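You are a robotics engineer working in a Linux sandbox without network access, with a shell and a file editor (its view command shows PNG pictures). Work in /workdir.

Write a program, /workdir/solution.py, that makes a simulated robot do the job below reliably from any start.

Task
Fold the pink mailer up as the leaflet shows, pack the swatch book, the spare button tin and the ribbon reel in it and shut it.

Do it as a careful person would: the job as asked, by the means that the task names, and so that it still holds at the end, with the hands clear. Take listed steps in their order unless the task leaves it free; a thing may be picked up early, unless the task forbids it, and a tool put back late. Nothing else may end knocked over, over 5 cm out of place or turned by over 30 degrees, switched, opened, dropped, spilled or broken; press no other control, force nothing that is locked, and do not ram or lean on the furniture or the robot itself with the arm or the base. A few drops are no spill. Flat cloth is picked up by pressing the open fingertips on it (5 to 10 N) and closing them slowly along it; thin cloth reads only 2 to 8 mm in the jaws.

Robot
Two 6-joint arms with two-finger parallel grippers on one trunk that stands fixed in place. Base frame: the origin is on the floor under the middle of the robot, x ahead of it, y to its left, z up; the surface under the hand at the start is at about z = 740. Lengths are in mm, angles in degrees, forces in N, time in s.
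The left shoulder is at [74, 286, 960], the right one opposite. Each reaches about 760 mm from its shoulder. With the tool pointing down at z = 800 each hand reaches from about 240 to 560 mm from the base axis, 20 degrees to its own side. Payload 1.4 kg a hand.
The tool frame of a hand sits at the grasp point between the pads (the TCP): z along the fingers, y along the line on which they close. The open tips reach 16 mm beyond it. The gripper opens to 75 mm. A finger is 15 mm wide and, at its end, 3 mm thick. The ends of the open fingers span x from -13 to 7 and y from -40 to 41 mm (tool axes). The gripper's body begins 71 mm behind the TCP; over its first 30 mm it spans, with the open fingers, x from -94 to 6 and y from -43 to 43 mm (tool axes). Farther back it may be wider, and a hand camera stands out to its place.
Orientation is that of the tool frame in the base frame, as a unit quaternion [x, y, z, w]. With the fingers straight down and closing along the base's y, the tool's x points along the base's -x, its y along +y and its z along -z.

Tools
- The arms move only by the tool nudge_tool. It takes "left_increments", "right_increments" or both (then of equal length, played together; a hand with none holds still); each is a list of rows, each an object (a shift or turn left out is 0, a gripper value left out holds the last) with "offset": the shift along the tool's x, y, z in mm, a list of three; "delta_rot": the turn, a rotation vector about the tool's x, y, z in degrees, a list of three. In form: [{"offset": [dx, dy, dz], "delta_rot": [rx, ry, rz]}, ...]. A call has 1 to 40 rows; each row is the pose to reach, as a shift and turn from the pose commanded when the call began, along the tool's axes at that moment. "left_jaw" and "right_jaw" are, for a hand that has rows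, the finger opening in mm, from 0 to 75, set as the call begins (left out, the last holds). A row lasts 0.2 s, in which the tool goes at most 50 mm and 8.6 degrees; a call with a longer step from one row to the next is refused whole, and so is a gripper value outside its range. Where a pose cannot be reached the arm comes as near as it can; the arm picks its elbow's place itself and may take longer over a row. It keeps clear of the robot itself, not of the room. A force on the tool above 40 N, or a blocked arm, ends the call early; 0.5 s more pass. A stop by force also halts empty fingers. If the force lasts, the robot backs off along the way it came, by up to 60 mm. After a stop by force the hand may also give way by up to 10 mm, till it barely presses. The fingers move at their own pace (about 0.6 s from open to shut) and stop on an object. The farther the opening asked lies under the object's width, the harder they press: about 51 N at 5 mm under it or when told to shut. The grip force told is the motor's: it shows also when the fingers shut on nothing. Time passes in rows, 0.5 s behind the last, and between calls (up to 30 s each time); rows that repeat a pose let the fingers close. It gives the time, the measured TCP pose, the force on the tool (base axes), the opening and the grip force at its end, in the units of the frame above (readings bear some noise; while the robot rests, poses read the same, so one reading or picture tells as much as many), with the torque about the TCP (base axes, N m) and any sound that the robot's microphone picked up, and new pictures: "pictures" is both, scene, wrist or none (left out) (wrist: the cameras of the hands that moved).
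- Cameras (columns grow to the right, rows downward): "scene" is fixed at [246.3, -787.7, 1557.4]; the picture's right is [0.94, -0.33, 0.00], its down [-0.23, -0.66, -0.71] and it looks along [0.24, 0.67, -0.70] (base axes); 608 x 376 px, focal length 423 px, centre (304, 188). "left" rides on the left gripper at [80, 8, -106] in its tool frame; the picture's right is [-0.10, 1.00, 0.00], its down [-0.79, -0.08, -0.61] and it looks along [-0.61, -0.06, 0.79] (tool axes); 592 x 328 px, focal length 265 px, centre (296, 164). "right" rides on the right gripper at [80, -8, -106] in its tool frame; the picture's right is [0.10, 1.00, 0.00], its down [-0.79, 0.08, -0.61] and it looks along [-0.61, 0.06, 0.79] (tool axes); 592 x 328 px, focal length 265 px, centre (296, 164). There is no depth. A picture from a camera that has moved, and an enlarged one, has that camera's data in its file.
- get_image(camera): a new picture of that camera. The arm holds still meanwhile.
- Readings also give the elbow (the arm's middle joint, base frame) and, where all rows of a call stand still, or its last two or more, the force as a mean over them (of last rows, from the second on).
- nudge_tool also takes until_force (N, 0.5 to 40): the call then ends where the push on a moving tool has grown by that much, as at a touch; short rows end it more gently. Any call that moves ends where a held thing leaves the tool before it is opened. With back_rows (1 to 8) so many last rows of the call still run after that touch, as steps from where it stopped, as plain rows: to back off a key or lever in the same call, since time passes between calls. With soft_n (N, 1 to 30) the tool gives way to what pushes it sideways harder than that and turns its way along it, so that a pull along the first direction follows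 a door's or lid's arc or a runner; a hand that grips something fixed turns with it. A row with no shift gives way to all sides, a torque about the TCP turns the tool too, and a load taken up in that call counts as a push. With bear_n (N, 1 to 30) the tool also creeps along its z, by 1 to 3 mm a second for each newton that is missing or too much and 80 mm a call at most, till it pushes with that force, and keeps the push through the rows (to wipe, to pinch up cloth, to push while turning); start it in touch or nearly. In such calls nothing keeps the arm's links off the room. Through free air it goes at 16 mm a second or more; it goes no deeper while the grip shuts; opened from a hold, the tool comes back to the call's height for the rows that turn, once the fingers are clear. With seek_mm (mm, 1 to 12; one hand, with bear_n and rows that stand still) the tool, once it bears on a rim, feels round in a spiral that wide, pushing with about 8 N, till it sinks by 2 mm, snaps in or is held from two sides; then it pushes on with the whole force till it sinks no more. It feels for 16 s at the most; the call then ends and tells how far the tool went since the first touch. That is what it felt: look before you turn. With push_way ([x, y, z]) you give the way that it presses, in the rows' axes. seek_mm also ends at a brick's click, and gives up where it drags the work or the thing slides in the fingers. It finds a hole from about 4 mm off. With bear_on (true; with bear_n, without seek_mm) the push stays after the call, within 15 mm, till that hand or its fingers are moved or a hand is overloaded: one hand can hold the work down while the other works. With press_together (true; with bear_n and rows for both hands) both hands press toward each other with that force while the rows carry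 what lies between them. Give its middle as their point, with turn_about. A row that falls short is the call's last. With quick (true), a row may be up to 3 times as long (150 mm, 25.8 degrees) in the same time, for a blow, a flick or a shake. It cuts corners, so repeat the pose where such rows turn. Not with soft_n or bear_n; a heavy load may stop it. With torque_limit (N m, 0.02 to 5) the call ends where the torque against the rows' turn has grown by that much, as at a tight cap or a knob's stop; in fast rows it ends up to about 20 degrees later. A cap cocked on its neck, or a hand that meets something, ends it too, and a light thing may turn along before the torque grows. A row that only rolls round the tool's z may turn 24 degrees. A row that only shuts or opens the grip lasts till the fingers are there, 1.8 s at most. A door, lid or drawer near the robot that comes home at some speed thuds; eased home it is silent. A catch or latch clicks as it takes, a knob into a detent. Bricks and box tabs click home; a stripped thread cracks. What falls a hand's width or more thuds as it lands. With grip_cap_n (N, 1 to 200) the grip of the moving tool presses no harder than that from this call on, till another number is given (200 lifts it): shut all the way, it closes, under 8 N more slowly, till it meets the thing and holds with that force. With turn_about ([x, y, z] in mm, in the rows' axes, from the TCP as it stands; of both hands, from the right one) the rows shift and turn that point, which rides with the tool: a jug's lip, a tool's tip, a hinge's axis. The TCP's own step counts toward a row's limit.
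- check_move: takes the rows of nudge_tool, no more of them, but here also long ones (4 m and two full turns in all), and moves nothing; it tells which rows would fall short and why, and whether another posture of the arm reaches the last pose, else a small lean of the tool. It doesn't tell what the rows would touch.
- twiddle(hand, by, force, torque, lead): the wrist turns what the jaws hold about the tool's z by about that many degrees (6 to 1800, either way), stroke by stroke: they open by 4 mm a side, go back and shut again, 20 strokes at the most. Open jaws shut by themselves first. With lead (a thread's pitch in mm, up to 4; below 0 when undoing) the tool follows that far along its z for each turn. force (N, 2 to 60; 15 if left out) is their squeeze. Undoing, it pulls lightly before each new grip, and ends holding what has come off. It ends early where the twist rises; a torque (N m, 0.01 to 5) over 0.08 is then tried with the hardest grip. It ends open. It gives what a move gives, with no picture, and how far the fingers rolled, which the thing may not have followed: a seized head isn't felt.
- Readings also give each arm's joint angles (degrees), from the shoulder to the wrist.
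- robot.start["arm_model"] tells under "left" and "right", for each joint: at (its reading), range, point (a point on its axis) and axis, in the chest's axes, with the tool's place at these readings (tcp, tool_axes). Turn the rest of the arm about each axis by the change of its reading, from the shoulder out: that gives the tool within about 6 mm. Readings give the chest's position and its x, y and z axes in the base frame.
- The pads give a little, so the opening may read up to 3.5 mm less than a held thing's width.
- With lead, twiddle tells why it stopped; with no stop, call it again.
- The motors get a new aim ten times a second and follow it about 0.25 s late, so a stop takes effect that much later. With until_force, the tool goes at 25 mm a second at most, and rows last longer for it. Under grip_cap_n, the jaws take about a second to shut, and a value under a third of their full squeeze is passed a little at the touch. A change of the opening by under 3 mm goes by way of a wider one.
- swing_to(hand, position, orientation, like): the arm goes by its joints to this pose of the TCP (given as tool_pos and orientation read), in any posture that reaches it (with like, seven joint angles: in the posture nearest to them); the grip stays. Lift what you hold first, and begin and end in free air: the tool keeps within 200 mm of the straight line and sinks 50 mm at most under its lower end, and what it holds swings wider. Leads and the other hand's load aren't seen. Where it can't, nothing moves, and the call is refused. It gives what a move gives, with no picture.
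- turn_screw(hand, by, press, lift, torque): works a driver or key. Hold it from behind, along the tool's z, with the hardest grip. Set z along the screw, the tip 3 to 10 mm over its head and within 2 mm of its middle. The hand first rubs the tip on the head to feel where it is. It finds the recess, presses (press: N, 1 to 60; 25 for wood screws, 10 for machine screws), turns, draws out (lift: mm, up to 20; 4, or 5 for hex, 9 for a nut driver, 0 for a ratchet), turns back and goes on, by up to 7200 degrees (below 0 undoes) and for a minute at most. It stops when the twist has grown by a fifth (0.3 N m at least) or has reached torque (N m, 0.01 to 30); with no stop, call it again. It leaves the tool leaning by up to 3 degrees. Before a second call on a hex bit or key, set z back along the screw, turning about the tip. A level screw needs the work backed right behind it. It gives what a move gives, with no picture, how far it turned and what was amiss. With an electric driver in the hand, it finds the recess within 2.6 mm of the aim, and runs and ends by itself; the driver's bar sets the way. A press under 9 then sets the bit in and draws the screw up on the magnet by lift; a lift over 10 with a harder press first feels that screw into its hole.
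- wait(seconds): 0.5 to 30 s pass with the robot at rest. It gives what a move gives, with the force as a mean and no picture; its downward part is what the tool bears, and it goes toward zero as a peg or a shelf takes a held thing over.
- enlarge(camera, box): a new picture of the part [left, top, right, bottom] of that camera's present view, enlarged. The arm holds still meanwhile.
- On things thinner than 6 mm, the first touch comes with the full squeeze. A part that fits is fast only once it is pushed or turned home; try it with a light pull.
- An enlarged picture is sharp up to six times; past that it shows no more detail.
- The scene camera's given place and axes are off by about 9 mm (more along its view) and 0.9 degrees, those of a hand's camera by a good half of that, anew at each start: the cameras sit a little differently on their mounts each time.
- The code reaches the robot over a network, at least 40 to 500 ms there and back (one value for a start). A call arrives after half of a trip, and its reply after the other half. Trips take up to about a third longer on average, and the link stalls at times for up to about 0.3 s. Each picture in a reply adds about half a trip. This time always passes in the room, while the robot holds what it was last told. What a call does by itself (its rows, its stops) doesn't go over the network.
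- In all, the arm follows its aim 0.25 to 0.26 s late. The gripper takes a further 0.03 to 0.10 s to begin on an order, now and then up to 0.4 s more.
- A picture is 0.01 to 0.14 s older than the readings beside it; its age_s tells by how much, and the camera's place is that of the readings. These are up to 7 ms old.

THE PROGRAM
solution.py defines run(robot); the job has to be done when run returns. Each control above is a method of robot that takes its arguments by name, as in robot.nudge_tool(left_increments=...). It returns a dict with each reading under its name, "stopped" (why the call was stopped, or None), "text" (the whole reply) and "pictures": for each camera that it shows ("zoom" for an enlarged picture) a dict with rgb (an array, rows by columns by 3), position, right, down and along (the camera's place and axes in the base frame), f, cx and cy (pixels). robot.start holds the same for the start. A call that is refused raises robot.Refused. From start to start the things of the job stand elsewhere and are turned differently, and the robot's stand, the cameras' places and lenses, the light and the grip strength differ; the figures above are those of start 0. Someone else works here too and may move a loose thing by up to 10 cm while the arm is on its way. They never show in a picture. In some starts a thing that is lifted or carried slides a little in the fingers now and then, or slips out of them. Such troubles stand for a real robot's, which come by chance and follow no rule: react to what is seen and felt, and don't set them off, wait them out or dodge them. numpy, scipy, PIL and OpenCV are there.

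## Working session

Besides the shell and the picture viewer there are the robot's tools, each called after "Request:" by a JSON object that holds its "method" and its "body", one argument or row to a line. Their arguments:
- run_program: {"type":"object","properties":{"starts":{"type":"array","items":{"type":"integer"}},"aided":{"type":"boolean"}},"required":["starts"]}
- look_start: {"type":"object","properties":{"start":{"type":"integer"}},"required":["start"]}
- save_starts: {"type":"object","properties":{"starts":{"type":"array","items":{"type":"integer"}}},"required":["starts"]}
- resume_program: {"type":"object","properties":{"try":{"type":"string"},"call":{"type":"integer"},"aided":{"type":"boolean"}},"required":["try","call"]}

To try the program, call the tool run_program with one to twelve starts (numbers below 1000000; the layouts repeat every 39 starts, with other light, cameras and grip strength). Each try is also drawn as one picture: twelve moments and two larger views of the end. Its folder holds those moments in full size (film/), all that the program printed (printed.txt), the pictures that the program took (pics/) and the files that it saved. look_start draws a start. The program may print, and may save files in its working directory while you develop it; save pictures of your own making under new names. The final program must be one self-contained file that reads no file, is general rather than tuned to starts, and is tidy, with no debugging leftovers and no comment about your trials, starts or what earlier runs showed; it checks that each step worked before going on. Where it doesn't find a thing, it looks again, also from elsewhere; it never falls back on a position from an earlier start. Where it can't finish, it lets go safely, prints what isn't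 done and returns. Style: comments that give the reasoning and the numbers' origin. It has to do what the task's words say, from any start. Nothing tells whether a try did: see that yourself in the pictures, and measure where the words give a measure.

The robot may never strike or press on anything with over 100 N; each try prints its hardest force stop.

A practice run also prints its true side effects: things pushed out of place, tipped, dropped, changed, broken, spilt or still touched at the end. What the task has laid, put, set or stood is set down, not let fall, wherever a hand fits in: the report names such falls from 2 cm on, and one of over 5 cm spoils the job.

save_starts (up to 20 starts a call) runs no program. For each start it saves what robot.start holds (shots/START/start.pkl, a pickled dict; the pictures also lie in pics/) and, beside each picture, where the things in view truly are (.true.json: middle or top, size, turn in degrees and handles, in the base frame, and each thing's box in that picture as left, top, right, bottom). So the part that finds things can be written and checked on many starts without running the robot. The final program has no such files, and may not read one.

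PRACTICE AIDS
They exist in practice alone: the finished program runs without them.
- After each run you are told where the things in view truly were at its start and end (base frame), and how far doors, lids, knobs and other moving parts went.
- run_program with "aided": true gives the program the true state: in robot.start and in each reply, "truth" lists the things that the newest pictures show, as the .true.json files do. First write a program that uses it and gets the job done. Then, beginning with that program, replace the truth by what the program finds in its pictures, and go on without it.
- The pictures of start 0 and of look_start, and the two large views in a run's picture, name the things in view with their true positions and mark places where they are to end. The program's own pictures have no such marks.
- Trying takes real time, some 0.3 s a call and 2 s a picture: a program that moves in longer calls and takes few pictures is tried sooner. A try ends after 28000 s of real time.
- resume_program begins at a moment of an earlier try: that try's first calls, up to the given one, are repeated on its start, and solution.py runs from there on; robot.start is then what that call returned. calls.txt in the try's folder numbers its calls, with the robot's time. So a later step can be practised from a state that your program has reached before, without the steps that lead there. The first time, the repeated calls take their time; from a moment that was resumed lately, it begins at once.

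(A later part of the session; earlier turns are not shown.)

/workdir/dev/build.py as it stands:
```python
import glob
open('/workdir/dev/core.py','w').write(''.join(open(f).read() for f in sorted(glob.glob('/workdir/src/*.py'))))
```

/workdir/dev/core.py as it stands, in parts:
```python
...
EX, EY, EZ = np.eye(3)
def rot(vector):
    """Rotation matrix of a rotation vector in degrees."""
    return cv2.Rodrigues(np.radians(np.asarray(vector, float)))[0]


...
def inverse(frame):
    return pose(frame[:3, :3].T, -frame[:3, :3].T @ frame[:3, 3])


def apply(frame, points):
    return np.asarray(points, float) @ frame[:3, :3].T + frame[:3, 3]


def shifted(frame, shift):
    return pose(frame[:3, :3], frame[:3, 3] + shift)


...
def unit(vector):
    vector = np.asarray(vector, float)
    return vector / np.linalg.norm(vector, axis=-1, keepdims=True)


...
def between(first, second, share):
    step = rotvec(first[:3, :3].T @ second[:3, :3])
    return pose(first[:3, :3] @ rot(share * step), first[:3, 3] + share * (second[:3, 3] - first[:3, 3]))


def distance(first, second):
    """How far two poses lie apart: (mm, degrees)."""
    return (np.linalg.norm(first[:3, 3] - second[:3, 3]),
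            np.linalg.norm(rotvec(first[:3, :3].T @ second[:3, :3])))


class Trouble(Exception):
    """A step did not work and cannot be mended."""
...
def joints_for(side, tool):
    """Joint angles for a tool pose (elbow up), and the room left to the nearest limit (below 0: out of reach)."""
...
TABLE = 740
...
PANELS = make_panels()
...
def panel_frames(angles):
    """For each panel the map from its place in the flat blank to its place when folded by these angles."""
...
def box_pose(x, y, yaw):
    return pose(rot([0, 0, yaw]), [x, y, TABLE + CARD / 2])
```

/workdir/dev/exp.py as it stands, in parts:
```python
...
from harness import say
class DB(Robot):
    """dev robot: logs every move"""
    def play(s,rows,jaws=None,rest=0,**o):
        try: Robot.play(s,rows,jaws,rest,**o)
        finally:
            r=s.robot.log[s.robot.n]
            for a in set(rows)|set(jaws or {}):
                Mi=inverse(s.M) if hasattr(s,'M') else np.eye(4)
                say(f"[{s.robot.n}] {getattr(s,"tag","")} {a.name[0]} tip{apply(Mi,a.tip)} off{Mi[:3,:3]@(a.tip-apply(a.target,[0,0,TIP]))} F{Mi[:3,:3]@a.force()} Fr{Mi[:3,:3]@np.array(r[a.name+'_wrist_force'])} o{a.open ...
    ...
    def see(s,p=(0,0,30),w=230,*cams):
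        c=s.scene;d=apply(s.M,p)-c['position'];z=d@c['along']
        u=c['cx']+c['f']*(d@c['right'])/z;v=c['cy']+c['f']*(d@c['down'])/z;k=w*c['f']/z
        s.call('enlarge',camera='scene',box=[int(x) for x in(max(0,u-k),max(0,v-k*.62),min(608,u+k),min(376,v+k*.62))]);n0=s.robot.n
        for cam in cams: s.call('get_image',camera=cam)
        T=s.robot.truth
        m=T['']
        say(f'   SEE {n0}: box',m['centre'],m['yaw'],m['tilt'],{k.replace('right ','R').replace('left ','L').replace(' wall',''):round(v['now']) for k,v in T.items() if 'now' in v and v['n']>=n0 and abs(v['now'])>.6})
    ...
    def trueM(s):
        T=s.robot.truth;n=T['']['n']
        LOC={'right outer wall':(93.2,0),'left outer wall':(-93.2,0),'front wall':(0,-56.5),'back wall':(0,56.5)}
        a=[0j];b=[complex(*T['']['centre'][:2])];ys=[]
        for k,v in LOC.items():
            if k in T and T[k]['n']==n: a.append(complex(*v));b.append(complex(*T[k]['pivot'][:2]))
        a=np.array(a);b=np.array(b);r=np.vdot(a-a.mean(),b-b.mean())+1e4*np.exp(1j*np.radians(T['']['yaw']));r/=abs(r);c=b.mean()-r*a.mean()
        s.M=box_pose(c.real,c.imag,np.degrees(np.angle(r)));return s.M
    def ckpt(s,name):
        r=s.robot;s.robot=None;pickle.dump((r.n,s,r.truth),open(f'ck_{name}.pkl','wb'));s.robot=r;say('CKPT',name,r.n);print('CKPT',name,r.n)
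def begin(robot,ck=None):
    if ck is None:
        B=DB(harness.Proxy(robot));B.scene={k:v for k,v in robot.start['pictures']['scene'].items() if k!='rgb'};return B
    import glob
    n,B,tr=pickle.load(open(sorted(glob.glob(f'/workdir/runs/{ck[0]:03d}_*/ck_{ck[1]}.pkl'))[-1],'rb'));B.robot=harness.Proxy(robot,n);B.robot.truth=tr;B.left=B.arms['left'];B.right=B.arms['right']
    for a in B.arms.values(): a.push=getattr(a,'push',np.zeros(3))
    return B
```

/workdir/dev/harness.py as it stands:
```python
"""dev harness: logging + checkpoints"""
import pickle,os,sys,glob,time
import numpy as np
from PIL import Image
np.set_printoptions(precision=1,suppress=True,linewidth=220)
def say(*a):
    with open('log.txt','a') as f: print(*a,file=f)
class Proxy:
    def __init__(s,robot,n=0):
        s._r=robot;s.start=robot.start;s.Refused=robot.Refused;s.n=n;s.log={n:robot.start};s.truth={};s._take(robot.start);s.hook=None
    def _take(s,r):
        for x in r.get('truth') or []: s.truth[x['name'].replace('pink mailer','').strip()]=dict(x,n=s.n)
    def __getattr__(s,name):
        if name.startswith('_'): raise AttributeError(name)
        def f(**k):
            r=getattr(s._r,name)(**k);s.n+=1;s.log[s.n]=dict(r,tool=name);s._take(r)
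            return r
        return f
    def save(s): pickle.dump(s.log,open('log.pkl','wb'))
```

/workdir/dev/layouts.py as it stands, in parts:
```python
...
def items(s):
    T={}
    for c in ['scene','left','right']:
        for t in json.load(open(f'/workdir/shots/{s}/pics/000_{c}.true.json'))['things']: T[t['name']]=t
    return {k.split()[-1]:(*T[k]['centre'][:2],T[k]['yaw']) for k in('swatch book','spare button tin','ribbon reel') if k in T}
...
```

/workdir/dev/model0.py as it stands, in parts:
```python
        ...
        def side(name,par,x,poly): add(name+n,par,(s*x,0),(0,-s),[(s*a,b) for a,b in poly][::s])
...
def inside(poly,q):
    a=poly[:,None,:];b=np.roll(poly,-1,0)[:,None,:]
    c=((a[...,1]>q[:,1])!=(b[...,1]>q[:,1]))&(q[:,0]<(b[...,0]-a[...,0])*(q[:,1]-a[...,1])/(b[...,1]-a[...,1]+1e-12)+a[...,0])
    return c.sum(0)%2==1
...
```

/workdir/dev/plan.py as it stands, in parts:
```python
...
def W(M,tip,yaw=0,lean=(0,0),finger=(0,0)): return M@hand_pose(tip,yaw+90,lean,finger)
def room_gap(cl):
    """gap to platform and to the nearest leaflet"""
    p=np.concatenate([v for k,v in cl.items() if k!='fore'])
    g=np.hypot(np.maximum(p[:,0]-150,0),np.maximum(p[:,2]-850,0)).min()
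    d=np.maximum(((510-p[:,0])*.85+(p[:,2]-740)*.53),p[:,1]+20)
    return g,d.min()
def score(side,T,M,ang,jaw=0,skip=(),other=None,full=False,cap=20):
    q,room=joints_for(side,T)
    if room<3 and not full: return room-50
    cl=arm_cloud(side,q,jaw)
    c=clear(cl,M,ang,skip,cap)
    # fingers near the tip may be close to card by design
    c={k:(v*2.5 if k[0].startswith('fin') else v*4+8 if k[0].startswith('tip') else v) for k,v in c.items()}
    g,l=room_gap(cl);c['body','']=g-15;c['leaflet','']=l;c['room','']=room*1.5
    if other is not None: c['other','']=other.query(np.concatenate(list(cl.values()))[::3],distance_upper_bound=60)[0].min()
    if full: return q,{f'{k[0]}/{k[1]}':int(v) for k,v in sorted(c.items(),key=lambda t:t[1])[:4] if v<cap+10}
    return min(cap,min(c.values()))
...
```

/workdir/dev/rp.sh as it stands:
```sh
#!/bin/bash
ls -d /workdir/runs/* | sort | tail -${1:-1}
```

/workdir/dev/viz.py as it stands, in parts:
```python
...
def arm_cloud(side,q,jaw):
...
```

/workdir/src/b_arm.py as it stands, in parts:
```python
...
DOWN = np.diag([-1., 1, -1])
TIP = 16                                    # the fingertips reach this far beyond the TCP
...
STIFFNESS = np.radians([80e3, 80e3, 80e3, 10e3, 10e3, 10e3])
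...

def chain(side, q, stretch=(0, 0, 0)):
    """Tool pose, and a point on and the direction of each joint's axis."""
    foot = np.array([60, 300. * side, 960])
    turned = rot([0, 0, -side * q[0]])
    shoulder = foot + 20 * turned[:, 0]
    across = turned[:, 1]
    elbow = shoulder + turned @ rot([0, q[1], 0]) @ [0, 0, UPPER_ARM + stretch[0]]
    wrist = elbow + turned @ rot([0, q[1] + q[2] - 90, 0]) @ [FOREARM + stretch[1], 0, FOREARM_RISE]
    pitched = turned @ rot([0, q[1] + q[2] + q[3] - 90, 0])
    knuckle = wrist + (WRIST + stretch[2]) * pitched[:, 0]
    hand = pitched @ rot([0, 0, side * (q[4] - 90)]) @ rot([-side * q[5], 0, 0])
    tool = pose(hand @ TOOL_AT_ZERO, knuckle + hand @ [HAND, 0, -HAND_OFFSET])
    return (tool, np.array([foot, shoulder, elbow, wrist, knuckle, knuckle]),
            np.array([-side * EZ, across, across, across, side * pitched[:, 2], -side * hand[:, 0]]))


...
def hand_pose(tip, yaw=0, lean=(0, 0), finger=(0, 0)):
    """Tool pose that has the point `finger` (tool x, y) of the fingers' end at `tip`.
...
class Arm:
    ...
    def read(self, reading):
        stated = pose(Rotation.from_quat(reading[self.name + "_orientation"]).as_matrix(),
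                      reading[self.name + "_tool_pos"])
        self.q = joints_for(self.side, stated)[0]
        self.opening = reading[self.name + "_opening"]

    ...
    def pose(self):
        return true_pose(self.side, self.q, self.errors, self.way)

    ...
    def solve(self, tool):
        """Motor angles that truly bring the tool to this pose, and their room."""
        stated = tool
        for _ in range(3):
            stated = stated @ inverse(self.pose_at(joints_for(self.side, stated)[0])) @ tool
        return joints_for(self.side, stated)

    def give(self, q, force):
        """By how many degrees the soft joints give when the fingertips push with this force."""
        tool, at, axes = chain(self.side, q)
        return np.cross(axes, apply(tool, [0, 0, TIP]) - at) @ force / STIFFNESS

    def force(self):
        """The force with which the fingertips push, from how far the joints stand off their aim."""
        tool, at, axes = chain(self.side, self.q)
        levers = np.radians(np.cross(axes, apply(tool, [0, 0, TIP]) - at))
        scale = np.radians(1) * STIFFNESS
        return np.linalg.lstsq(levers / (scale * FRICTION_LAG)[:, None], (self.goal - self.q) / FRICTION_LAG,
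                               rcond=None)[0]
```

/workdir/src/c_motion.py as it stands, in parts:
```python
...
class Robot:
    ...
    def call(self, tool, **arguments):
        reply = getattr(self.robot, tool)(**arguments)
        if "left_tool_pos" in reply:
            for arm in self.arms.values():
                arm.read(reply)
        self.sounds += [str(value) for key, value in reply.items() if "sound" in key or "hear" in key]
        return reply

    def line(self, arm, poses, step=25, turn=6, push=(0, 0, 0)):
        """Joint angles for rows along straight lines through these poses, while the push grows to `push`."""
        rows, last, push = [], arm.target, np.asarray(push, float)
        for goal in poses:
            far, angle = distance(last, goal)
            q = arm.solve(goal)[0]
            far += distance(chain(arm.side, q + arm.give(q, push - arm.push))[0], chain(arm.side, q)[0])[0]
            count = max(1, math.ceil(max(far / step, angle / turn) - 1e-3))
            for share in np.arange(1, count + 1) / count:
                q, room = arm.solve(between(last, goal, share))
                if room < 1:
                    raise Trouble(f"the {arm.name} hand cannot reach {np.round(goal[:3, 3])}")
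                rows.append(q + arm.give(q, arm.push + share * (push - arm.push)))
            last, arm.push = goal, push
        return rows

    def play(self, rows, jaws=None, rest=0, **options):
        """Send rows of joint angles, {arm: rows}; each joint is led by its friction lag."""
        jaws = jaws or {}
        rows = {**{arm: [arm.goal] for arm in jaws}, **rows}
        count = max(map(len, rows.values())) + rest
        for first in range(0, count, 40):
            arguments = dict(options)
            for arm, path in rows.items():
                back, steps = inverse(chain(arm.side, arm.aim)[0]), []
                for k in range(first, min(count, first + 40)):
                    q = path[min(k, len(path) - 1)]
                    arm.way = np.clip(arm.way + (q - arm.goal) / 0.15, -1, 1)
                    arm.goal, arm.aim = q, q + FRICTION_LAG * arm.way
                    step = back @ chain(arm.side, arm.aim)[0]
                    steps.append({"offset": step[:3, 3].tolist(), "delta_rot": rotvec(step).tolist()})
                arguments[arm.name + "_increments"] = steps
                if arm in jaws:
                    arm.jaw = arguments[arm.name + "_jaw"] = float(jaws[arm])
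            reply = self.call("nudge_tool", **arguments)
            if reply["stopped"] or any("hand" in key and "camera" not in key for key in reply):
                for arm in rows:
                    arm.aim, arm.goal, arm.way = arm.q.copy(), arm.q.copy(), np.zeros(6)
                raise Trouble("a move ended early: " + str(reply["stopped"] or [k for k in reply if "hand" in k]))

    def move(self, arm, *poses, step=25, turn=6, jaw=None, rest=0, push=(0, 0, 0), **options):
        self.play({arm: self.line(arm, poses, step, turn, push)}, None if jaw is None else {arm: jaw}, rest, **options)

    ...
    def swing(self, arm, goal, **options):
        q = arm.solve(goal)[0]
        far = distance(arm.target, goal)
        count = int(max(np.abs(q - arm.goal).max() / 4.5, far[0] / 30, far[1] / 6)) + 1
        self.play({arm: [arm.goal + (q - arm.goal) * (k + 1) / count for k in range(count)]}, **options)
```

```bash
cd /workdir; python3 - <<'E'
s=open('src/c_motion.py').read()
old=s[s.index('    def line(self'):s.index('    def play(self')]
new='''    def line(self, arm, stations, step=25, turn=6, push=(0, 0, 0)):
        """Joint angles for rows along straight lines through these poses, while the push grows to `push`.

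        A station is a pose, or a pose with a push of its own.
        """
        rows, last = [], arm.target
        for station in stations:
            goal, force = station if isinstance(station, tuple) else (station, np.asarray(push, float))
            far, angle = distance(last, goal)
            q = arm.solve(goal)[0]
            far += distance(chain(arm.side, q + arm.give(q, force - arm.push))[0], chain(arm.side, q)[0])[0]
            count = max(1, math.ceil(max(far / step, angle / turn) - 1e-3))
            for share in np.arange(1, count + 1) / count:
                q, room = arm.solve(between(last, goal, share))
                if room < 1:
                    raise Trouble(f"the {arm.name} hand cannot reach {np.round(goal[:3, 3])}")
                rows.append(q + arm.give(q, arm.push + share * (force - arm.push)))
            last, arm.push = goal, force
        return rows

'''
s=s.replace(old,new).replace('def move(self, arm, *poses,','def move(self, arm, *stations,').replace('self.line(arm, poses, step','self.line(arm, stations, step')
s+='''
    def press_on(self, arm, goal, limit, slack=1.5, tries=3):
        """Push harder, up to `limit` N, until the soft arm has really brought the fingertips to this pose."""
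        for _ in range(tries):
            short = apply(goal, [0, 0, TIP]) - arm.tip
            if np.linalg.norm(short) < slack:
                return True
            push = arm.push + arm.force_for(short)
            self.move(arm, goal, step=5, push=push * min(1, limit / np.linalg.norm(push)))
        return np.linalg.norm(apply(goal, [0, 0, TIP]) - arm.tip) < slack
'''
open('src/c_motion.py','w').write(s)
s=open('src/b_arm.py').read()
s=s.replace('''    def force(self):''','''    def force_for(self, shift):
        """The force under which the fingertips give by this shift."""
        tool, at, axes = chain(self.side, self.q)
        levers = np.cross(axes, apply(tool, [0, 0, TIP]) - at)
        return np.linalg.solve(np.radians(levers.T / STIFFNESS) @ levers, shift)

    def force(self):''')
open('src/b_arm.py','w').write(s)
E
cat > src/f_ops.py <<'E'


# ---------------------------------------------------------------- handling the card

FLIP_Y = np.diag([1., -1, 1, 1])
FLIP_X = np.diag([-1., 1, 1, 1])


class Place:
    """A frame in which hand poses and forces are written. It may be mirrored, for the other side or hand."""

    def __init__(self, frame):
        self.frame = frame
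        self.flip = FLIP_Y if np.linalg.det(frame) < 0 else np.eye(4)

    def __call__(self, tip, yaw=0, lean=(0, 0), finger=(0, 0)):
        """As hand_pose, but at yaw 0 the camera is on the -y side."""
        return self.frame @ hand_pose(tip, yaw + 90, lean, finger) @ self.flip

    def turned(self, tip, axes, finger):
        axes = axes @ rot([0, 0, 90]) @ DOWN
        return self.frame @ pose(axes, np.asarray(tip, float) - axes @ [*finger, TIP]) @ self.flip

    def force(self, *force):
        return self.frame[:3, :3] @ np.array(force, float)

    def tip(self, arm, finger=(0, 0)):
        return apply(inverse(self.frame) @ arm.pose @ self.flip, [*finger, TIP])


def point_on(name, angles, out, along, off):
    """A point `out` from a panel's hinge, at `along` on it, and `off` the card to the inside."""
    panel = PANELS[name]
    flat = panel.pivot + out * np.cross(EZ, panel.axis) + along * np.abs(panel.axis) + off * EZ
    return apply(panel_frames(angles)[name], flat)


def normal_of(name, angles):
    return panel_frames(angles)[name][:3, 2]


class Folder(Robot):
    def rise(self, arm, height):
        target = arm.target
        self.move(arm, shifted(target, [0, 0, max(0, TABLE + height - apply(target, [0, 0, TIP])[2])]))

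    def hold(self, arm, at, spot, yaw, lean, force=14):
        """Press the card to the table with the shut fingers."""
        self.move(arm, at((*spot, 10), yaw, lean), jaw=0)
        self.move(arm, at((*spot, 1.5), yaw, lean), step=7, push=(0, 0, -force))

    def slide(self, arm, spot, goal, yaw, force=5):
        """Drag the blank over the table with the open fingertips, which grip the card better than the table does."""
        start = self.box
        hand = lambda box, z: Place(box)((*spot, z), yaw)
        self.move(arm, hand(start, 12), jaw=70)
        self.move(arm, hand(start, 1.5), step=5, push=(0, 0, -force))
        grip = inverse(start) @ arm.pose
        way = (goal @ grip)[:3, 3] - arm.pose[:3, 3]
        push = 0.5 * force * way / max(np.linalg.norm(way), 10) + [0, 0, -force]
        self.move(arm, hand(start, 1.5), step=6, push=push)
        self.move(arm, hand(goal, 1.5), step=12, turn=3, push=push)
        self.move(arm, hand(goal, 1.5), step=6, push=(0, 0, -force))
        self.move(arm, hand(goal, 25), step=6)

    def scoop(self, arm, at):
        """Work the outer finger under a flat flap. `at` has its origin on the edge, x pointing away from the card."""
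        def hand(x, z, axes):
            return at.turned((x, 0, z), axes, (-6.5, -35))

        upright = rot([0, 6, 0])
        self.move(arm, hand(8, 20, upright), jaw=70)
        self.move(arm, hand(6, -1, upright), step=5, push=at.force(0, 0, -1.5))
        self.move(arm, (hand(-1, -1, upright), at.force(-3, 0, -1)), (hand(-1, 18, upright), at.force(-3, 0, 0.7)),
                  (hand(-1, 1, upright), at.force(-3, 0, 0)), step=3.5)
        corner = rot([0, 5, 0]) @ rot([-1, 0, 0]) @ rot([0, 0, 4])
        self.move(arm, hand(4, 2, upright), (hand(4, -1, corner), at.force(0, 0, -1.5)), step=5)
        self.move(arm, hand(-1, -1, corner), step=4, push=at.force(-4, 0, -1))
        spun = rot([18, 0, 0]) @ corner
        turned = rot([0, 0, -14]) @ spun
        laid = rot([0, 37, 0]) @ turned
        self.move(arm, *(hand(-1, 14, axes) for axes in (corner, spun, turned, laid)), step=4, turn=4,
                  push=at.force(-4, 0, 0.7))
        self.move(arm, hand(-17, 14, laid), step=5, push=at.force(-1, 0, 0.5))
E
python3 dev/build.py; sed -i 's/class DB(Robot)/class DB(Folder)/' dev/exp.py; python3 - <<'E'
s=open('/workdir/dev/exp.py').read()
s=s.replace("np.degrees(np.angle(r)));return s.M","np.degrees(np.angle(r)));s.box=s.M;return s.M")
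s+='''
def main(go,ck):
    def run(robot):
        B=begin(robot,ck);B.box=getattr(B,'M',None)
        try: go(B)
        except Trouble as e: say('TROUBLE',e);print('TROUBLE',e);B.see()
        finally: B.robot.save()
    return run
'''
open('/workdir/dev/exp.py','w').write(s)
E
cat > dev/lg.sh <<'E'
#!/bin/sh
# last log: SEE lines with n preceding
f=$(sh /workdir/dev/rp.sh)/log.txt
if [ "$1" = a ]; then cut -c1-150 $f; else grep -B${1:-1} -v '^\[' $f | grep -v '^--' | cut -c1-150; fi
E
cat > solution.py <<'E'
import sys
sys.path.insert(0,'/workdir/dev')
from exp import *
def go(B):
    L,R=B.left,B.right
    B.see((0,60,0),300);B.trueM()
    # park items
    for p,d in(((408,-145),(260,-400)),((335,-71),(330,-420))):
        B.swing(R,hand_pose((*p,830),0));B.call('get_image',camera='right')
        k='spare button tin' if d[0]<300 else 'ribbon reel';p=B.robot.truth[k]['centre'][:2];say(k,p)
        B.move(R,hand_pose((*p,790),0),jaw=75);B.move(R,hand_pose((*p,743),0),step=10);B.grip(R,0,grip_cap_n=25)
        B.move(R,hand_pose((*p,775),0),hand_pose((*d,775),0));B.move(R,hand_pose((*d,743),0),step=8);B.grip(R,70,grip_cap_n=200);B.rise(R,90)
    for goal,f in(((420,60,-40),4),((380,100,-60),7),((405,125,-10),5)):
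        B.swing(R,Place(B.box)((0,0,80),-70))
        B.slide(R,(0,0),box_pose(*goal),-70,f);B.rise(R,120);B.see((0,60,0),300);B.trueM();say('want',goal)
    B.ckpt('A')
run=main(go,(15,'cal'))
E
```

```text
(no output)
```

Request:
{"method": "resume_program", "body": {
  "try": "015_start16",
  "call": 60,
  "aided": true
}}

```text
start 16: the program ran to its end; ended at 158 s after 9 calls; force stops 0; side effects: none; picture: runs/032_start16/film.png
truly, at the start (base frame, mm): pink mailer middle [399.0, 109.0, 741.0], turned -14.0 degrees; swatch book middle [300.0, 452.0, 748.0], turned 52.0 degrees; pink mailer inside top [400.0, 113.0, 743.0], turned -14.0 degrees; spare button tin middle [408.0, -145.0, 748.0], turned -2.0 degrees; ribbon reel middle [335.0, -71.0, 748.0], turned -163.0 degrees; pink mailer left front ear middle [264.0, 49.0, 741.0], turned to -0.0 degrees (shut 90.0, open 0.0); pink mailer front wall middle [376.0, 19.0, 741.0], turned to 0.0 degrees (shut 90.0, open 0.0); pink mailer left back ear middle [309.0, 226.0, 741.0], turned to 0.0 degrees (shut 90.0, open 0.0); pink mailer left lid wing middle [338.0, 314.0, 741.0], turned to 0.0 degrees (shut 90.0, open 0.0); pink mailer left outer wall middle [273.0, 141.0, 741.0], turned to -0.0 degrees (shut 90.0, open 0.0); pink mailer left wall top middle [234.0, 151.0, 741.0], turned to 0.0 degrees (shut 90.0, open 0.0); pink mailer back wall middle [421.0, 200.0, 741.0], turned to -0.0 degrees (shut 90.0, open 0.0); pink mailer left inner wall middle [196.0, 161.0, 741.0], turned to 0.0 degrees (shut 90.0, open 0.0); pink mailer lid middle [444.0, 288.0, 741.0], turned to -0.0 degrees (shut 90.0, open 0.0); pink mailer right front ear middle [488.0, -8.0, 741.0],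 turned to -0.0 degrees (shut 90.0, open 0.0); pink mailer tuck flap middle [465.0, 373.0, 741.0], turned to -0.0 degrees (shut 90.0, open 0.0)
truly, at the end (base frame, mm): pink mailer middle [399.0, 109.0, 741.0], turned -14.0 degrees; swatch book middle [300.0, 452.0, 748.0], turned 52.0 degrees; pink mailer inside top [400.0, 113.0, 743.0], turned -14.0 degrees; spare button tin middle [355.0, -125.0, 748.0], turned 3.0 degrees; ribbon reel middle [335.0, -71.0, 748.0], turned -163.0 degrees; pink mailer left lid wing middle [338.0, 314.0, 741.0], turned to 0.0 degrees (shut 90.0, open 0.0); pink mailer tuck flap middle [465.0, 373.0, 741.0], turned to -0.0 degrees (shut 90.0, open 0.0); pink mailer lid middle [444.0, 288.0, 741.0], turned to -0.0 degrees (shut 90.0, open 0.0); pink mailer left back ear middle [309.0, 226.0, 741.0], turned to 0.0 degrees (shut 90.0, open 0.0); pink mailer back wall middle [421.0, 200.0, 741.0], turned to -0.0 degrees (shut 90.0, open 0.0); pink mailer right lid wing middle [550.0, 261.0, 741.0], turned to 0.0 degrees (shut 90.0, open 0.0); pink mailer left outer wall middle [273.0, 141.0, 741.0], turned to -0.0 degrees (shut 90.0, open 0.0); pink mailer left wall top middle [234.0, 151.0, 741.0], turned to 0.0 degrees (shut 90.0, open 0.0); pink mailer left inner wall middle [196.0, 161.0, 741.0], turned to 0.0 degrees (shut 90.0, open 0.0); leaflet middle [606.0, -272.0, 873.0], turned -91.0 degrees; pink mailer right back ear middle [533.0, 170.0, 741.0], turned to 0.0 degrees (shut 90.0, open 0.0)
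truly, parts that move: pink mailer left front ear turns from 90 (shut) to 0 (open) degrees: -0 at the start, -0 to -0 on the way, -0 at the end; pink mailer front wall turns from 90 (shut) to 0 (open) degrees: 0 at the start, 0 to 0 on the way, 0 at the end; pink mailer left back ear turns from 90 (shut) to 0 (open) degrees: 0 at the start, 0 to 0 on the way, 0 at the end; pink mailer left lid wing turns from 90 (shut) to 0 (open) degrees: 0 at the start, 0 to 0 on the way, 0 at the end; pink mailer left outer wall turns from 90 (shut) to 0 (open) degrees: -0 at the start, -0 to -0 on the way, -0 at the end; pink mailer left wall top turns from 90 (shut) to 0 (open) degrees: 0 at the start, 0 to 0 on the way, 0 at the end; pink mailer back wall turns from 90 (shut) to 0 (open) degrees: -0 at the start, -0 to -0 on the way, -0 at the end; pink mailer left inner wall turns from 90 (shut) to 0 (open) degrees: 0 at the start, 0 to 0 on the way, 0 at the end
TROUBLE a move ended early: ['right hand out of reach, approached as far as the arm can']
```

```bash
cd /workdir; sh dev/lg.sh 5
```

```text
   SEE 61: box [399.0, 109.0, 741.0] -14.0 0 {}
[62]  r tip[  71.8 -244.8   91.7] off[ 1.1 -0.5  3.1] F[-0.1 -0.1 -1. ] Fr[-0.3 -0.1  0.4] o75.0 
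spare button tin [408.0, -145.0]
[64]  r tip[  70.3 -245.    50.3] off[-0.5 -0.7  1.7] F[ 0.1 -0.  -0.3] Fr[ 0.3 -0.2  0.4] o75.0 
[65]  r tip[  69.9 -245.     2.4] off[-0.8 -0.6  0.8] F[ 0.2 -0.1  0.2] Fr[-0.7 -0.1  1.5] o75.0 
[66]  r tip[  69.1 -245.2    1.5] off[-1.6 -0.8 -0.1] F[ 0.1 -0.3  0.8] Fr[ 0.1 -0.5  0.5] o0.0 
[67]  r tip[ -13.3 -527.6   32.8] off[-2.2 -0.  -0.8] F[0.2 0.4 1.2] Fr[ 1.8 -0.5 -0.1] o0.0 
[68]  r tip[ -13.7 -528.9    7.1] off[0. 0. 0.] F[0. 0. 0.] Fr[0.5 0.4 0.2] o0.0 
TROUBLE a move ended early: ['right hand out of reach, approached as far as the arm can']
   SEE 69: box [399.0, 109.0, 741.0] -14.0 0 {}
```

```bash
cd /workdir; python3 - <<'E'
import pickle
L=pickle.load(open('runs/032_start16/log.pkl','rb'));r=L[68]
print({k:v for k,v in r.items() if k not in('pictures','truth','text') and not k.startswith('left')})
print(L[67]['right_tool_pos'],L[67]['right_joint angles'])
E
cd dev; python3 - <<'E'
from plan import *
for z in(775,760,748,743):
    q,room=joints_for(-1,hand_pose((260,-400,z),0));print(q,room,room_gap(arm_cloud(-1,q,0)))
E
```

```text
{'stopped': None, 'time_s': 157.6, 'right_tool_pos': [254.8, -408.1, 761.1], 'right_orientation': [0.029, 0.999, -0.005, 0.027], 'right_wrist_force': [0.6, 0.3, 0.2], 'right_wrist_torque': [0.04, 0.02, -0.02], 'right_opening': 0.0, 'right_grasp_force': 0.0, 'right_joint angles': [-25.3, 18.8, 0.0, 139.9, 18.2, 89.3, -21.9], 'right_elbow': [155.0, -345.1, 1210.0], 'right hand out of reach, approached as far as the arm can': "row 5 (row 5: the arm would meet the robot's body; short by 6.0 mm and 0.0 degrees)", "right joints allow a turn about the tool's z of": [0.0, -100.0], 'chest position': [-0.2, 0.1, 960.0], 'chest axes': [[1.0, 0.0, 0.0], [0.0, 1.0, 0.0], [0.0, 0.0, 1.0]], 'tool': 'nudge_tool'}
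[255.4, -407.9, 787.1] [-25.2, 13.3, 0.0, 138.5, 24.9, 89.3, -21.9]
[-22.3  15.4 134.9  29.7  90.  -22.3] 40.111136786211546 (np.float64(41.56525076375324), np.float64(202.3600000000001))
[-22.3  18.3 135.9  25.8  90.  -22.3] 39.144250824883386 (np.float64(29.105391126619605), np.float64(194.40999999999985))
[-22.3  20.7 136.5  22.8  90.  -22.3] 38.529134711262714 (np.float64(21.60293428905846), np.float64(188.04999999999995))
[-22.3  21.8 136.7  21.5  90.  -22.3] 38.31515991782308 (np.float64(18.24981692403547), np.float64(185.39999999999998))
```

```bash
cd /workdir; sed -i "s/c\['body',''\]=g-15/c['body','']=g-25/" dev/plan.py; cat > solution.py <<'E'
import sys
sys.path.insert(0,'/workdir/dev')
from exp import *
def go(B):
    L,R=B.left,B.right
    B.see((0,60,0),300);B.trueM()
    # park items
    for k,p,d in(('spare button tin',(408,-145),(290,-400)),('ribbon reel',(335,-71),(360,-420))):
      for t in range(3):
        B.swing(R,hand_pose((*p,830),0));B.call('get_image',camera='right')
        p=B.robot.truth[k]['centre'][:2];say(k,p)
        B.move(R,hand_pose((*p,775),0),jaw=75);B.call('get_image',camera='right')
        if np.hypot(*np.subtract(p,B.robot.truth[k]['centre'][:2]))>3: continue
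        B.move(R,hand_pose((*p,743),0),step=10);B.grip(R,0,grip_cap_n=25)
        B.move(R,hand_pose((*p,775),0),hand_pose((*d,775),0));B.move(R,hand_pose((*d,743),0),step=8);B.grip(R,70,grip_cap_n=200);B.rise(R,90);break
    for goal,f in(((420,60,-40),4),((380,100,-60),7),((405,125,-10),5)):
        B.swing(R,Place(B.box)((0,0,80),-70))
        B.slide(R,(0,0),box_pose(*goal),-70,f);B.rise(R,120);B.see((0,60,0),300);B.trueM();say('want',goal)
    B.ckpt('A')
run=main(go,(15,'cal'))
E
```

```text
(no output)
```

Request:
{"method": "resume_program", "body": {
  "try": "015_start16",
  "call": 60,
  "aided": true
}}

```text
start 16: the program ran to its end; ended at 192 s after 27 calls; force stops 0; side effects: none; picture: runs/033_start16/film.png
truly, at the start (base frame, mm): pink mailer middle [399.0, 109.0, 741.0], turned -14.0 degrees; swatch book middle [300.0, 452.0, 748.0], turned 52.0 degrees; pink mailer inside top [400.0, 113.0, 743.0], turned -14.0 degrees; spare button tin middle [408.0, -145.0, 748.0], turned -2.0 degrees; ribbon reel middle [335.0, -71.0, 748.0], turned -163.0 degrees; pink mailer left front ear middle [264.0, 49.0, 741.0], turned to -0.0 degrees (shut 90.0, open 0.0); pink mailer front wall middle [376.0, 19.0, 741.0], turned to 0.0 degrees (shut 90.0, open 0.0); pink mailer left back ear middle [309.0, 226.0, 741.0], turned to 0.0 degrees (shut 90.0, open 0.0); pink mailer left lid wing middle [338.0, 314.0, 741.0], turned to 0.0 degrees (shut 90.0, open 0.0); pink mailer left outer wall middle [273.0, 141.0, 741.0], turned to -0.0 degrees (shut 90.0, open 0.0); pink mailer left wall top middle [234.0, 151.0, 741.0], turned to 0.0 degrees (shut 90.0, open 0.0); pink mailer back wall middle [421.0, 200.0, 741.0], turned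 to -0.0 degrees (shut 90.0, open 0.0); pink mailer left inner wall middle [196.0, 161.0, 741.0], turned to 0.0 degrees (shut 90.0, open 0.0); pink mailer lid middle [444.0, 288.0, 741.0], turned to -0.0 degrees (shut 90.0, open 0.0); pink mailer right front ear middle [488.0, -8.0, 741.0], turned to -0.0 degrees (shut 90.0, open 0.0); pink mailer tuck flap middle [465.0, 373.0, 741.0], turned to -0.0 degrees (shut 90.0, open 0.0)
truly, at the end (base frame, mm): pink mailer middle [399.0, 109.0, 741.0], turned -14.0 degrees; swatch book middle [300.0, 452.0, 748.0], turned 52.0 degrees; pink mailer inside top [400.0, 113.0, 743.0], turned -14.0 degrees; spare button tin middle [365.0, -81.0, 748.0], turned -17.0 degrees; pink mailer front wall middle [376.0, 19.0, 741.0], turned to 0.0 degrees (shut 90.0, open 0.0); pink mailer back wall middle [421.0, 200.0, 741.0], turned to -0.0 degrees (shut 90.0, open 0.0); pink mailer left outer wall middle [273.0, 141.0, 741.0], turned to -0.0 degrees (shut 90.0, open 0.0); pink mailer left front ear middle [264.0, 49.0, 741.0], turned to -0.0 degrees (shut 90.0, open 0.0); pink mailer right front ear middle [488.0, -8.0, 741.0], turned to -0.0 degrees (shut 90.0, open 0.0); pink mailer right outer wall middle [525.0, 77.0, 741.0], turned to -0.0 degrees (shut 90.0, open 0.0); pink mailer left back ear middle [309.0, 226.0, 741.0], turned to 0.0 degrees (shut 90.0, open 0.0); pink mailer left wall top middle [234.0, 151.0, 741.0], turned to 0.0 degrees (shut 90.0, open 0.0); pink mailer right back ear middle [533.0, 170.0, 741.0], turned to 0.0 degrees (shut 90.0, open 0.0); pink mailer right wall top middle [563.0, 68.0, 741.0], turned to 0.0 degrees (shut 90.0, open 0.0); pink mailer left inner wall middle [196.0, 161.0, 741.0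], turned to 0.0 degrees (shut 90.0, open 0.0); pink mailer lid middle [444.0, 288.0, 741.0], turned to -0.0 degrees (shut 90.0, open 0.0)
truly, parts that move: pink mailer left front ear turns from 90 (shut) to 0 (open) degrees: -0 at the start, -0 to -0 on the way, -0 at the end; pink mailer front wall turns from 90 (shut) to 0 (open) degrees: 0 at the start, 0 to 0 on the way, 0 at the end; pink mailer left back ear turns from 90 (shut) to 0 (open) degrees: 0 at the start, 0 to 0 on the way, 0 at the end; pink mailer left lid wing turns from 90 (shut) to 0 (open) degrees: 0 at the start, 0 to 0 on the way, 0 at the end; pink mailer left outer wall turns from 90 (shut) to 0 (open) degrees: -0 at the start, -0 to -0 on the way, -0 at the end; pink mailer left wall top turns from 90 (shut) to 0 (open) degrees: 0 at the start, 0 to 0 on the way, 0 at the end; pink mailer back wall turns from 90 (shut) to 0 (open) degrees: -0 at the start, -0 to -0 on the way, -0 at the end; pink mailer left inner wall turns from 90 (shut) to 0 (open) degrees: 0 at the start, 0 to 0 on the way, 0 at the end
TROUBLE the right hand cannot reach [399. 109. 769.]
```

```bash
cd /workdir; sh dev/lg.sh 6 | tail -42
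```

```text
   SEE 61: box [399.0, 109.0, 741.0] -14.0 0 {}
[62]  r tip[  70.6 -246.4   90.2] off[-0.1 -2.   1.6] F[ 0.   0.1 -0.6] Fr[-0.2 -0.   0.3] o75.0 
spare button tin [408.0, -145.0]
[64]  r tip[  70.2 -245.8   34.7] off[-0.5 -1.4  1.1] F[-0.1 -0.2  0. ] Fr[ 0.4 -0.   0.2] o75.0 
[66]  r tip[  71.1 -244.5   86.9] off[ 0.4 -0.1 -1.7] F[ 0.1 -0.1  0.5] Fr[ 0.8 -0.3 -0.4] o75.0 
spare button tin [355.0, -125.0]
[71]  r tip[  13.2 -233.9   14.4] off[-1.3  3.9 12.8] F[ 0.6  0.5 -7.2] Fr[ 0.2 -0.7  8.6] o0.0 
[72]  r tip[  14.5 -519.8   31.8] off[-3.4  0.5 -1.8] F[0.1 0.4 2.2] Fr[-1.  -0.6 -0.2] o0.0 
[73]  r tip[  15.3 -520.7    1.2] off[-2.7 -0.3 -0.4] F[0.3 0.4 0.7] Fr[-0.  -0.6  1.8] o0.0 
[74]  r tip[  21.8 -539.     4.3] off[  3.8 -18.7   2.7] F[-0.2  4.6  1.2] Fr[ 1.4 -3.   3.9] o69.9 
[75]  r tip[  16.6 -524.8   87.8] off[-1.3 -4.4 -0.8] F[0.2 1.2 1.5] Fr[-0.2 -0.3 -0.5] o70.2 
[76]  r tip[ -17.7 -191.3   87.8] off[ 0.4 -1.  -0.8] F[-0.1 -0.5  0.9] Fr[-0.  -1.  -0.5] o70.2 
ribbon reel [331.0, -63.0]
[81]  r tip[ -26.2 -187.     2.2] off[-2.4 -3.5  0.6] F[ 0.3 -0.1  0. ] Fr[ 0.2 -0.1  0.1] o0.8 
[82]  r tip[  92.1 -521.9   35.4] off[1.4 0.9 1.8] F[ 0.2 -0.  -1.5] Fr[-1.4  0.3  1. ] o0.8 
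[83]  r tip[  89.3 -522.5    2.2] off[-1.5  0.3  0.6] F[-0.1  0.3  0.1] Fr[ 0.4 -0.1  0.8] o0.8 
[84]  r tip[  88.4 -522.4    1.5] off[-2.3  0.4 -0.1] F[0.1 0.3 0.5] Fr[0.  0.8 0.2] o69.8 
[85]  r tip[  89.9 -522.2   87.9] off[-0.8  0.6 -0.7] F[0.2 0.2 0.1] Fr[ 0.  -0.1 -1.4] o69.8 
[86]  r tip[ 8.4 12.6 78.7] off[18.8 35.7  2.6] F[-3.1 -8.2  3.1] Fr[-0.8 -0.4  0.2] o69.8 
TROUBLE the right hand cannot reach [399. 109. 769.]
   SEE 87: box [399.0, 109.0, 741.0] -14.0 0 {}
```

```bash
cd /workdir; python3 - <<'E'
import pickle
L=pickle.load(open('runs/033_start16/log.pkl','rb'))
for n in (71,73,74,75,86):
  r=L[n]
  print(n,{k:v for k,v in r.items() if k not in('pictures','truth','text','tool','right_elbow') and not k.startswith('left') and not k.startswith('chest')})
E
cd dev; python3 - <<'E'
from plan import *
M=box_pose(399,109,-14)
for z in(80,12):
  for yaw in(-70,-90,-110):
    print(joints_for(-1,W(M,(0,0,z),yaw)))
E
```

```text
71 {'stopped': None, 'time_s': 156.3, 'right_tool_pos': [350.2, -110.0, 771.9], 'right_orientation': [0.03, 0.998, 0.041, 0.021], 'right_wrist_force': [0.0, -0.7, 8.6], 'right_mean force': [-0.16, -0.34, 8.13], 'right_wrist_torque': [-0.02, 0.01, 0.05], 'right_opening': 0.0, 'right_grasp_force': 5.9, 'right_joint angles': [28.0, 35.1, 0.0, 108.9, 31.6, 87.0, 31.6], "right joints allow a turn about the tool's z of": [80.0, -160.0]}
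73 {'stopped': None, 'time_s': 161.6, 'right_tool_pos': [285.0, -407.2, 754.9], 'right_orientation': [0.028, 0.999, -0.004, 0.027], 'right_wrist_force': [-0.2, -0.6, 1.8], 'right_wrist_torque': [0.0, -0.01, -0.04], 'right_opening': 0.0, 'right_grasp_force': 5.7, 'right_joint angles': [-22.6, 24.2, 0.0, 133.3, 19.4, 89.3, -19.4], "right joints allow a turn about the tool's z of": [150.0, -100.0]}
74 {'stopped': None, 'time_s': 163.5, 'right_tool_pos': [286.8, -426.1, 758.3], 'right_orientation': [0.028, 0.998, -0.043, 0.034], 'right_wrist_force': [0.6, -3.2, 3.9], 'right_mean force': [0.2, -3.22, 3.43], 'right_wrist_torque': [0.05, 0.05, -0.01], 'right_opening': 69.9, 'right_grasp_force': 0.0, 'right_joint angles': [-23.6, 23.5, 0.0, 133.3, 17.7, 93.1, -20.5], "right joints allow a turn about the tool's z of": [150.0, -100.0]}
75 {'stopped': None, 'time_s': 165.0, 'right_tool_pos': [285.3, -411.8, 842.6], 'right_orientation': [0.029, 0.999, -0.01, 0.03], 'right_wrist_force': [-0.3, -0.2, -0.5], 'right_wrist_torque': [-0.05, -0.02, 0.01], 'right_opening': 70.2, 'right_grasp_force': 0.0, 'right_joint angles': [-23.1, 9.7, 0.0, 126.4, 40.3, 89.9, -19.7], "right joints allow a turn about the tool's z of": [150.0, -100.0]}
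86 {'stopped': None, 'time_s': 191.4, 'right_tool_pos': [398.5, 133.2, 844.2], 'right_orientation': [-0.023, 0.992, 0.101, 0.071], 'right_wrist_force': [-0.9, -0.2, 0.2], 'right_wrist_torque': [0.18, -0.16, 0.02], 'right_opening': 69.8, 'right_grasp_force': 0.0, 'right_joint angles': [48.1, 72.7, 0.0, 20.9, 72.4, 88.1, 45.7], "right joints allow a turn about the tool's z of": [70.0, 0.0]}
(array([47.2, 77.8, 13.8, 88.5, 90. , 41.2]), np.float64(-48.129414071951246))
(array([46.2, 77.5, 13.8, 88.7, 90. , 60.2]), np.float64(-36.57409716751998))
(array([45.7, 77.2, 13.8, 89.1, 90. , 79.7]), np.float64(-22.567557437294436))
(array([47.2, 84.8, 13.8, 81.5, 90. , 41.2]), np.float64(-37.79917615914779))
(array([46.2, 84.7, 13.8, 81.6, 90. , 60.2]), np.float64(-26.020377084185593))
(array([45.7, 84.5, 13.8, 81.7, 90. , 79.7]), np.float64(-11.729496244856346))
```

```bash
cd /workdir; python3 - <<'E'
s=open('src/b_arm.py').read()
s=s.replace('''    def give(self''','''    def room(self, tool):
        """How much room a pose leaves: degrees to the joints' ends, or half the mm to the robot's own stand."""
        q, room = self.solve(tool)
        stated, at, _ = chain(self.side, q)
        for frame in (tool, stated):
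            balls = np.r_[apply(frame, HAND_BALLS[:, :3]), [at[3]]]
            gaps = np.hypot(np.maximum(balls[:, 0] - STAND_X, 0), np.maximum(balls[:, 2] - STAND_Z, 0))
            room = min(room, (gaps - np.r_[HAND_BALLS[:, 3], 45]).min() / 2)
        return room

    def give(self''')
s=s.replace('''

def chain(''','''# The stand that carries the arms, with the margin that the robot keeps from it (found with check_move).
STAND_X, STAND_Z = 160, 860
# Balls (tool x, y, z, radius) that cover the camera, the gripper's body and the wrist.
HAND_BALLS = np.array([[87, 0, -115, 24], [-75, 30, -80, 20], [-75, -30, -80, 20], [-15, 30, -80, 20],
                       [-15, -30, -80, 20], [-44, 0, -115, 38], [-44, 0, -166, 48]])


def chain(''',1)
open('src/b_arm.py','w').write(s)
s=open('src/c_motion.py').read()
s=s.replace('''        q = arm.solve(goal)[0]
        far = distance(arm.target, goal)
''','''        q, room = arm.solve(goal)
        if room < 1:
            raise Trouble(f"the {arm.name} hand cannot reach {np.round(goal[:3, 3])}")
        far = distance(arm.target, goal)
''')
s+='''
    def rise(self, arm, height):
        """Straight up, or as near to that as the arm reaches, till the fingertips are this high over the table."""
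        target = arm.target
        up = max(0, TABLE + height - apply(target, [0, 0, TIP])[2])
        home = unit(([60, 300 * arm.side, 0] - target[:3, 3]) * [1, 1, 0])
        goals = [shifted(target, up * (EZ + slope * home)) for slope in (0, 0.2, 0.5, 1)]
        self.move(arm, next((goal for goal in goals if arm.room(goal) > 2), goals[-1]))

    def park(self, arm):
        self.swing(arm, hand_pose([330, 400 * arm.side, 930], -35 * arm.side))
'''
open('src/c_motion.py','w').write(s)
s=open('src/f_ops.py').read()
a=s.index('    def rise(');b=s.index('    def hold(')
s=s[:a]+s[b:]
a=s.index('    def slide(');b=s.index('    def scoop(')
s=s[:a]+'''    def slide_grip(self, goal, spots, yaws=range(0, 360, 20)):
        """The hand, and its spot and yaw on the card, that leave the most room on the way to this pose."""
        def room(choice):
            arm, spot, yaw = choice
            poses = [Place(between(self.box, goal, share))((*spot, z), yaw)
                     for share, z in ((0, 60), (0, 0), (0.33, 0), (0.67, 0), (1, 0), (1, 60))]
            rolls = np.array([arm.solve(hand)[0][5] for hand in poses])
            if np.abs(np.diff(rolls)).max() > 120:
                return -99
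            return min(15, *map(arm.room, poses)) - math.hypot(*spot) / 25

        return max(((arm, spot, yaw) for arm in self.arms.values() for spot in spots for yaw in yaws), key=room)

    def slide(self, arm, spot, yaw, goal, force=5):
        """Drag the blank over the table with the open fingertips, which grip the card better than the table does."""
        def hand(box, z):
            return Place(box)((*spot, z), yaw)

        start = self.box
        self.swing(arm, hand(start, 60))
        self.move(arm, hand(start, 12), jaw=70)
        self.move(arm, hand(start, 1.5), step=5, push=(0, 0, -force))
        way = hand(goal, 0)[:3, 3] - hand(start, 0)[:3, 3]
        push = 0.5 * force * way / max(np.linalg.norm(way), 10) + [0, 0, -force]
        self.move(arm, (hand(start, 1.5), push), (hand(goal, 1.5), push), (hand(goal, 1.5), -force * EZ),
                  step=12, turn=3)
        self.move(arm, hand(goal, 20), step=6)
        self.rise(arm, 60)

'''+s[b:]
open('src/f_ops.py','w').write(s)
E
python3 dev/build.py; cat > solution.py <<'E'
import sys
sys.path.insert(0,'/workdir/dev')
from exp import *
def go(B):
    L,R=B.left,B.right
    B.see((0,60,0),300);B.trueM()
    for k,p,d in(('spare button tin',(408,-145),(290,-400)),('ribbon reel',(335,-71),(360,-420))):
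      for t in range(4):
        B.swing(R,hand_pose((*p,830),0));B.call('get_image',camera='right')
        p=B.robot.truth[k]['centre'][:2];say(k,p)
        B.move(R,hand_pose((*p,775),30),jaw=75);B.call('get_image',camera='right')
        if np.hypot(*np.subtract(p,B.robot.truth[k]['centre'][:2]))>3: continue
        B.move(R,hand_pose((*p,744),30),step=10);B.grip(R,0,grip_cap_n=25)
        if R.opening<35: B.rise(R,40);continue
        B.move(R,hand_pose((*p,775),0),hand_pose((*d,775),0));B.move(R,hand_pose((*d,744),0),step=8);B.grip(R,70,grip_cap_n=200);B.rise(R,90);break
    B.park(R)
    for goal,f in(((420,60,-40),4),((380,100,-60),7),((405,125,-10),5)):
        g=box_pose(*goal);arm,spot,yaw=B.slide_grip(g,[(0,0),(0,60),(-60,0),(60,0),(0,-60)]);say(arm.name,spot,yaw)
        B.slide(arm,spot,yaw,g,f);B.park(arm);B.see((0,60,0),300);B.trueM();say('want',goal)
    B.ckpt('A')
run=main(go,(15,'cal'))
E
sed -i "s/d\[0\]<300/d[0]<300/" solution.py; sed -i "s/(\*p,775),30)/(*p,775),30 if k[0]=='s' else 0)/; s/(\*p,744),30)/(*p,744),30 if k[0]=='s' else 0)/" solution.py
```

```text
(no output)
```

Request:
{"method": "resume_program", "body": {
  "try": "015_start16",
  "call": 60,
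  "aided": true
}}

```text
start 16: the program ran to its end; ended at 309 s after 79 calls; force stops 0; side effects: none; picture: runs/034_start16/film.png
truly, at the start (base frame, mm): pink mailer middle [399.0, 109.0, 741.0], turned -14.0 degrees; swatch book middle [300.0, 452.0, 748.0], turned 52.0 degrees; pink mailer inside top [400.0, 113.0, 743.0], turned -14.0 degrees; spare button tin middle [408.0, -145.0, 748.0], turned -2.0 degrees; ribbon reel middle [335.0, -71.0, 748.0], turned -163.0 degrees; pink mailer left front ear middle [264.0, 49.0, 741.0], turned to -0.0 degrees (shut 90.0, open 0.0); pink mailer front wall middle [376.0, 19.0, 741.0], turned to 0.0 degrees (shut 90.0, open 0.0); pink mailer left back ear middle [309.0, 226.0, 741.0], turned to 0.0 degrees (shut 90.0, open 0.0); pink mailer left lid wing middle [338.0, 314.0, 741.0], turned to 0.0 degrees (shut 90.0, open 0.0); pink mailer left outer wall middle [273.0, 141.0, 741.0], turned to -0.0 degrees (shut 90.0, open 0.0); pink mailer left wall top middle [234.0, 151.0, 741.0], turned to 0.0 degrees (shut 90.0, open 0.0); pink mailer back wall middle [421.0, 200.0, 741.0], turned to -0.0 degrees (shut 90.0, open 0.0); pink mailer left inner wall middle [196.0, 161.0, 741.0], turned to 0.0 degrees (shut 90.0, open 0.0); pink mailer lid middle [444.0, 288.0, 741.0], turned to -0.0 degrees (shut 90.0, open 0.0); pink mailer right front ear middle [488.0, -8.0, 741.0], turned to -0.0 degrees (shut 90.0, open 0.0); pink mailer tuck flap middle [465.0, 373.0, 741.0], turned to -0.0 degrees (shut 90.0, open 0.0)
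truly, at the end (base frame, mm): pink mailer middle [401.0, 105.0, 741.0], turned -18.0 degrees; swatch book middle [300.0, 452.0, 748.0], turned 52.0 degrees; pink mailer inside top [402.0, 109.0, 743.0], turned -18.0 degrees; spare button tin middle [330.0, -97.0, 748.0], turned 10.0 degrees; ribbon reel middle [315.0, -51.0, 748.0], turned -170.0 degrees; pink mailer left lid wing middle [353.0, 313.0, 742.0], turned to 0.0 degrees (shut 90.0, open 0.0); pink mailer tuck flap middle [483.0, 364.0, 742.0], turned to -0.0 degrees (shut 90.0, open 0.0); pink mailer left back ear middle [319.0, 227.0, 742.0], turned to 0.1 degrees (shut 90.0, open 0.0); pink mailer lid middle [457.0, 281.0, 742.0], turned to 0.0 degrees (shut 90.0, open 0.0); pink mailer back wall middle [429.0, 194.0, 741.0], turned to -0.0 degrees (shut 90.0, open 0.0); leaflet middle [606.0, -272.0, 873.0], turned -91.0 degrees; pink mailer left wall top middle [239.0, 157.0, 742.0], turned to 0.0 degrees (shut 90.0, open 0.0); pink mailer left outer wall middle [277.0, 144.0, 742.0], turned to 0.0 degrees (shut 90.0, open 0.0); pink mailer left inner wall middle [202.0, 168.0, 742.0], turned to 0.0 degrees (shut 90.0, open 0.0); pink mailer right lid wing middle [561.0, 247.0, 742.0], turned to 0.1 degrees (shut 90.0, open 0.0); pink mailer right back ear middle [538.0, 157.0, 742.0], turned to 0.0 degrees (shut 90.0, open 0.0)
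truly, parts that move: pink mailer left front ear turns from 90 (shut) to 0 (open) degrees: -0 at the start, -0 to -0 on the way, 0 at the end; pink mailer front wall turns from 90 (shut) to 0 (open) degrees: 0 at the start, 0 to 0.1 on the way, 0.1 at the end; pink mailer left back ear turns from 90 (shut) to 0 (open) degrees: 0 at the start, 0 to 0.1 on the way, 0.1 at the end; pink mailer left lid wing turns from 90 (shut) to 0 (open) degrees: 0 at the start, 0 to 0 on the way, 0 at the end; pink mailer left outer wall turns from 90 (shut) to 0 (open) degrees: -0 at the start, -0 to -0 on the way, 0 at the end; pink mailer left wall top turns from 90 (shut) to 0 (open) degrees: 0 at the start, 0 to 0 on the way, 0 at the end; pink mailer back wall turns from 90 (shut) to 0 (open) degrees: -0 at the start, -0 to -0 on the way, -0 at the end; pink mailer left inner wall turns from 90 (shut) to 0 (open) degrees: 0 at the start, 0 to 0 on the way, 0 at the end
CKPT A 139
```

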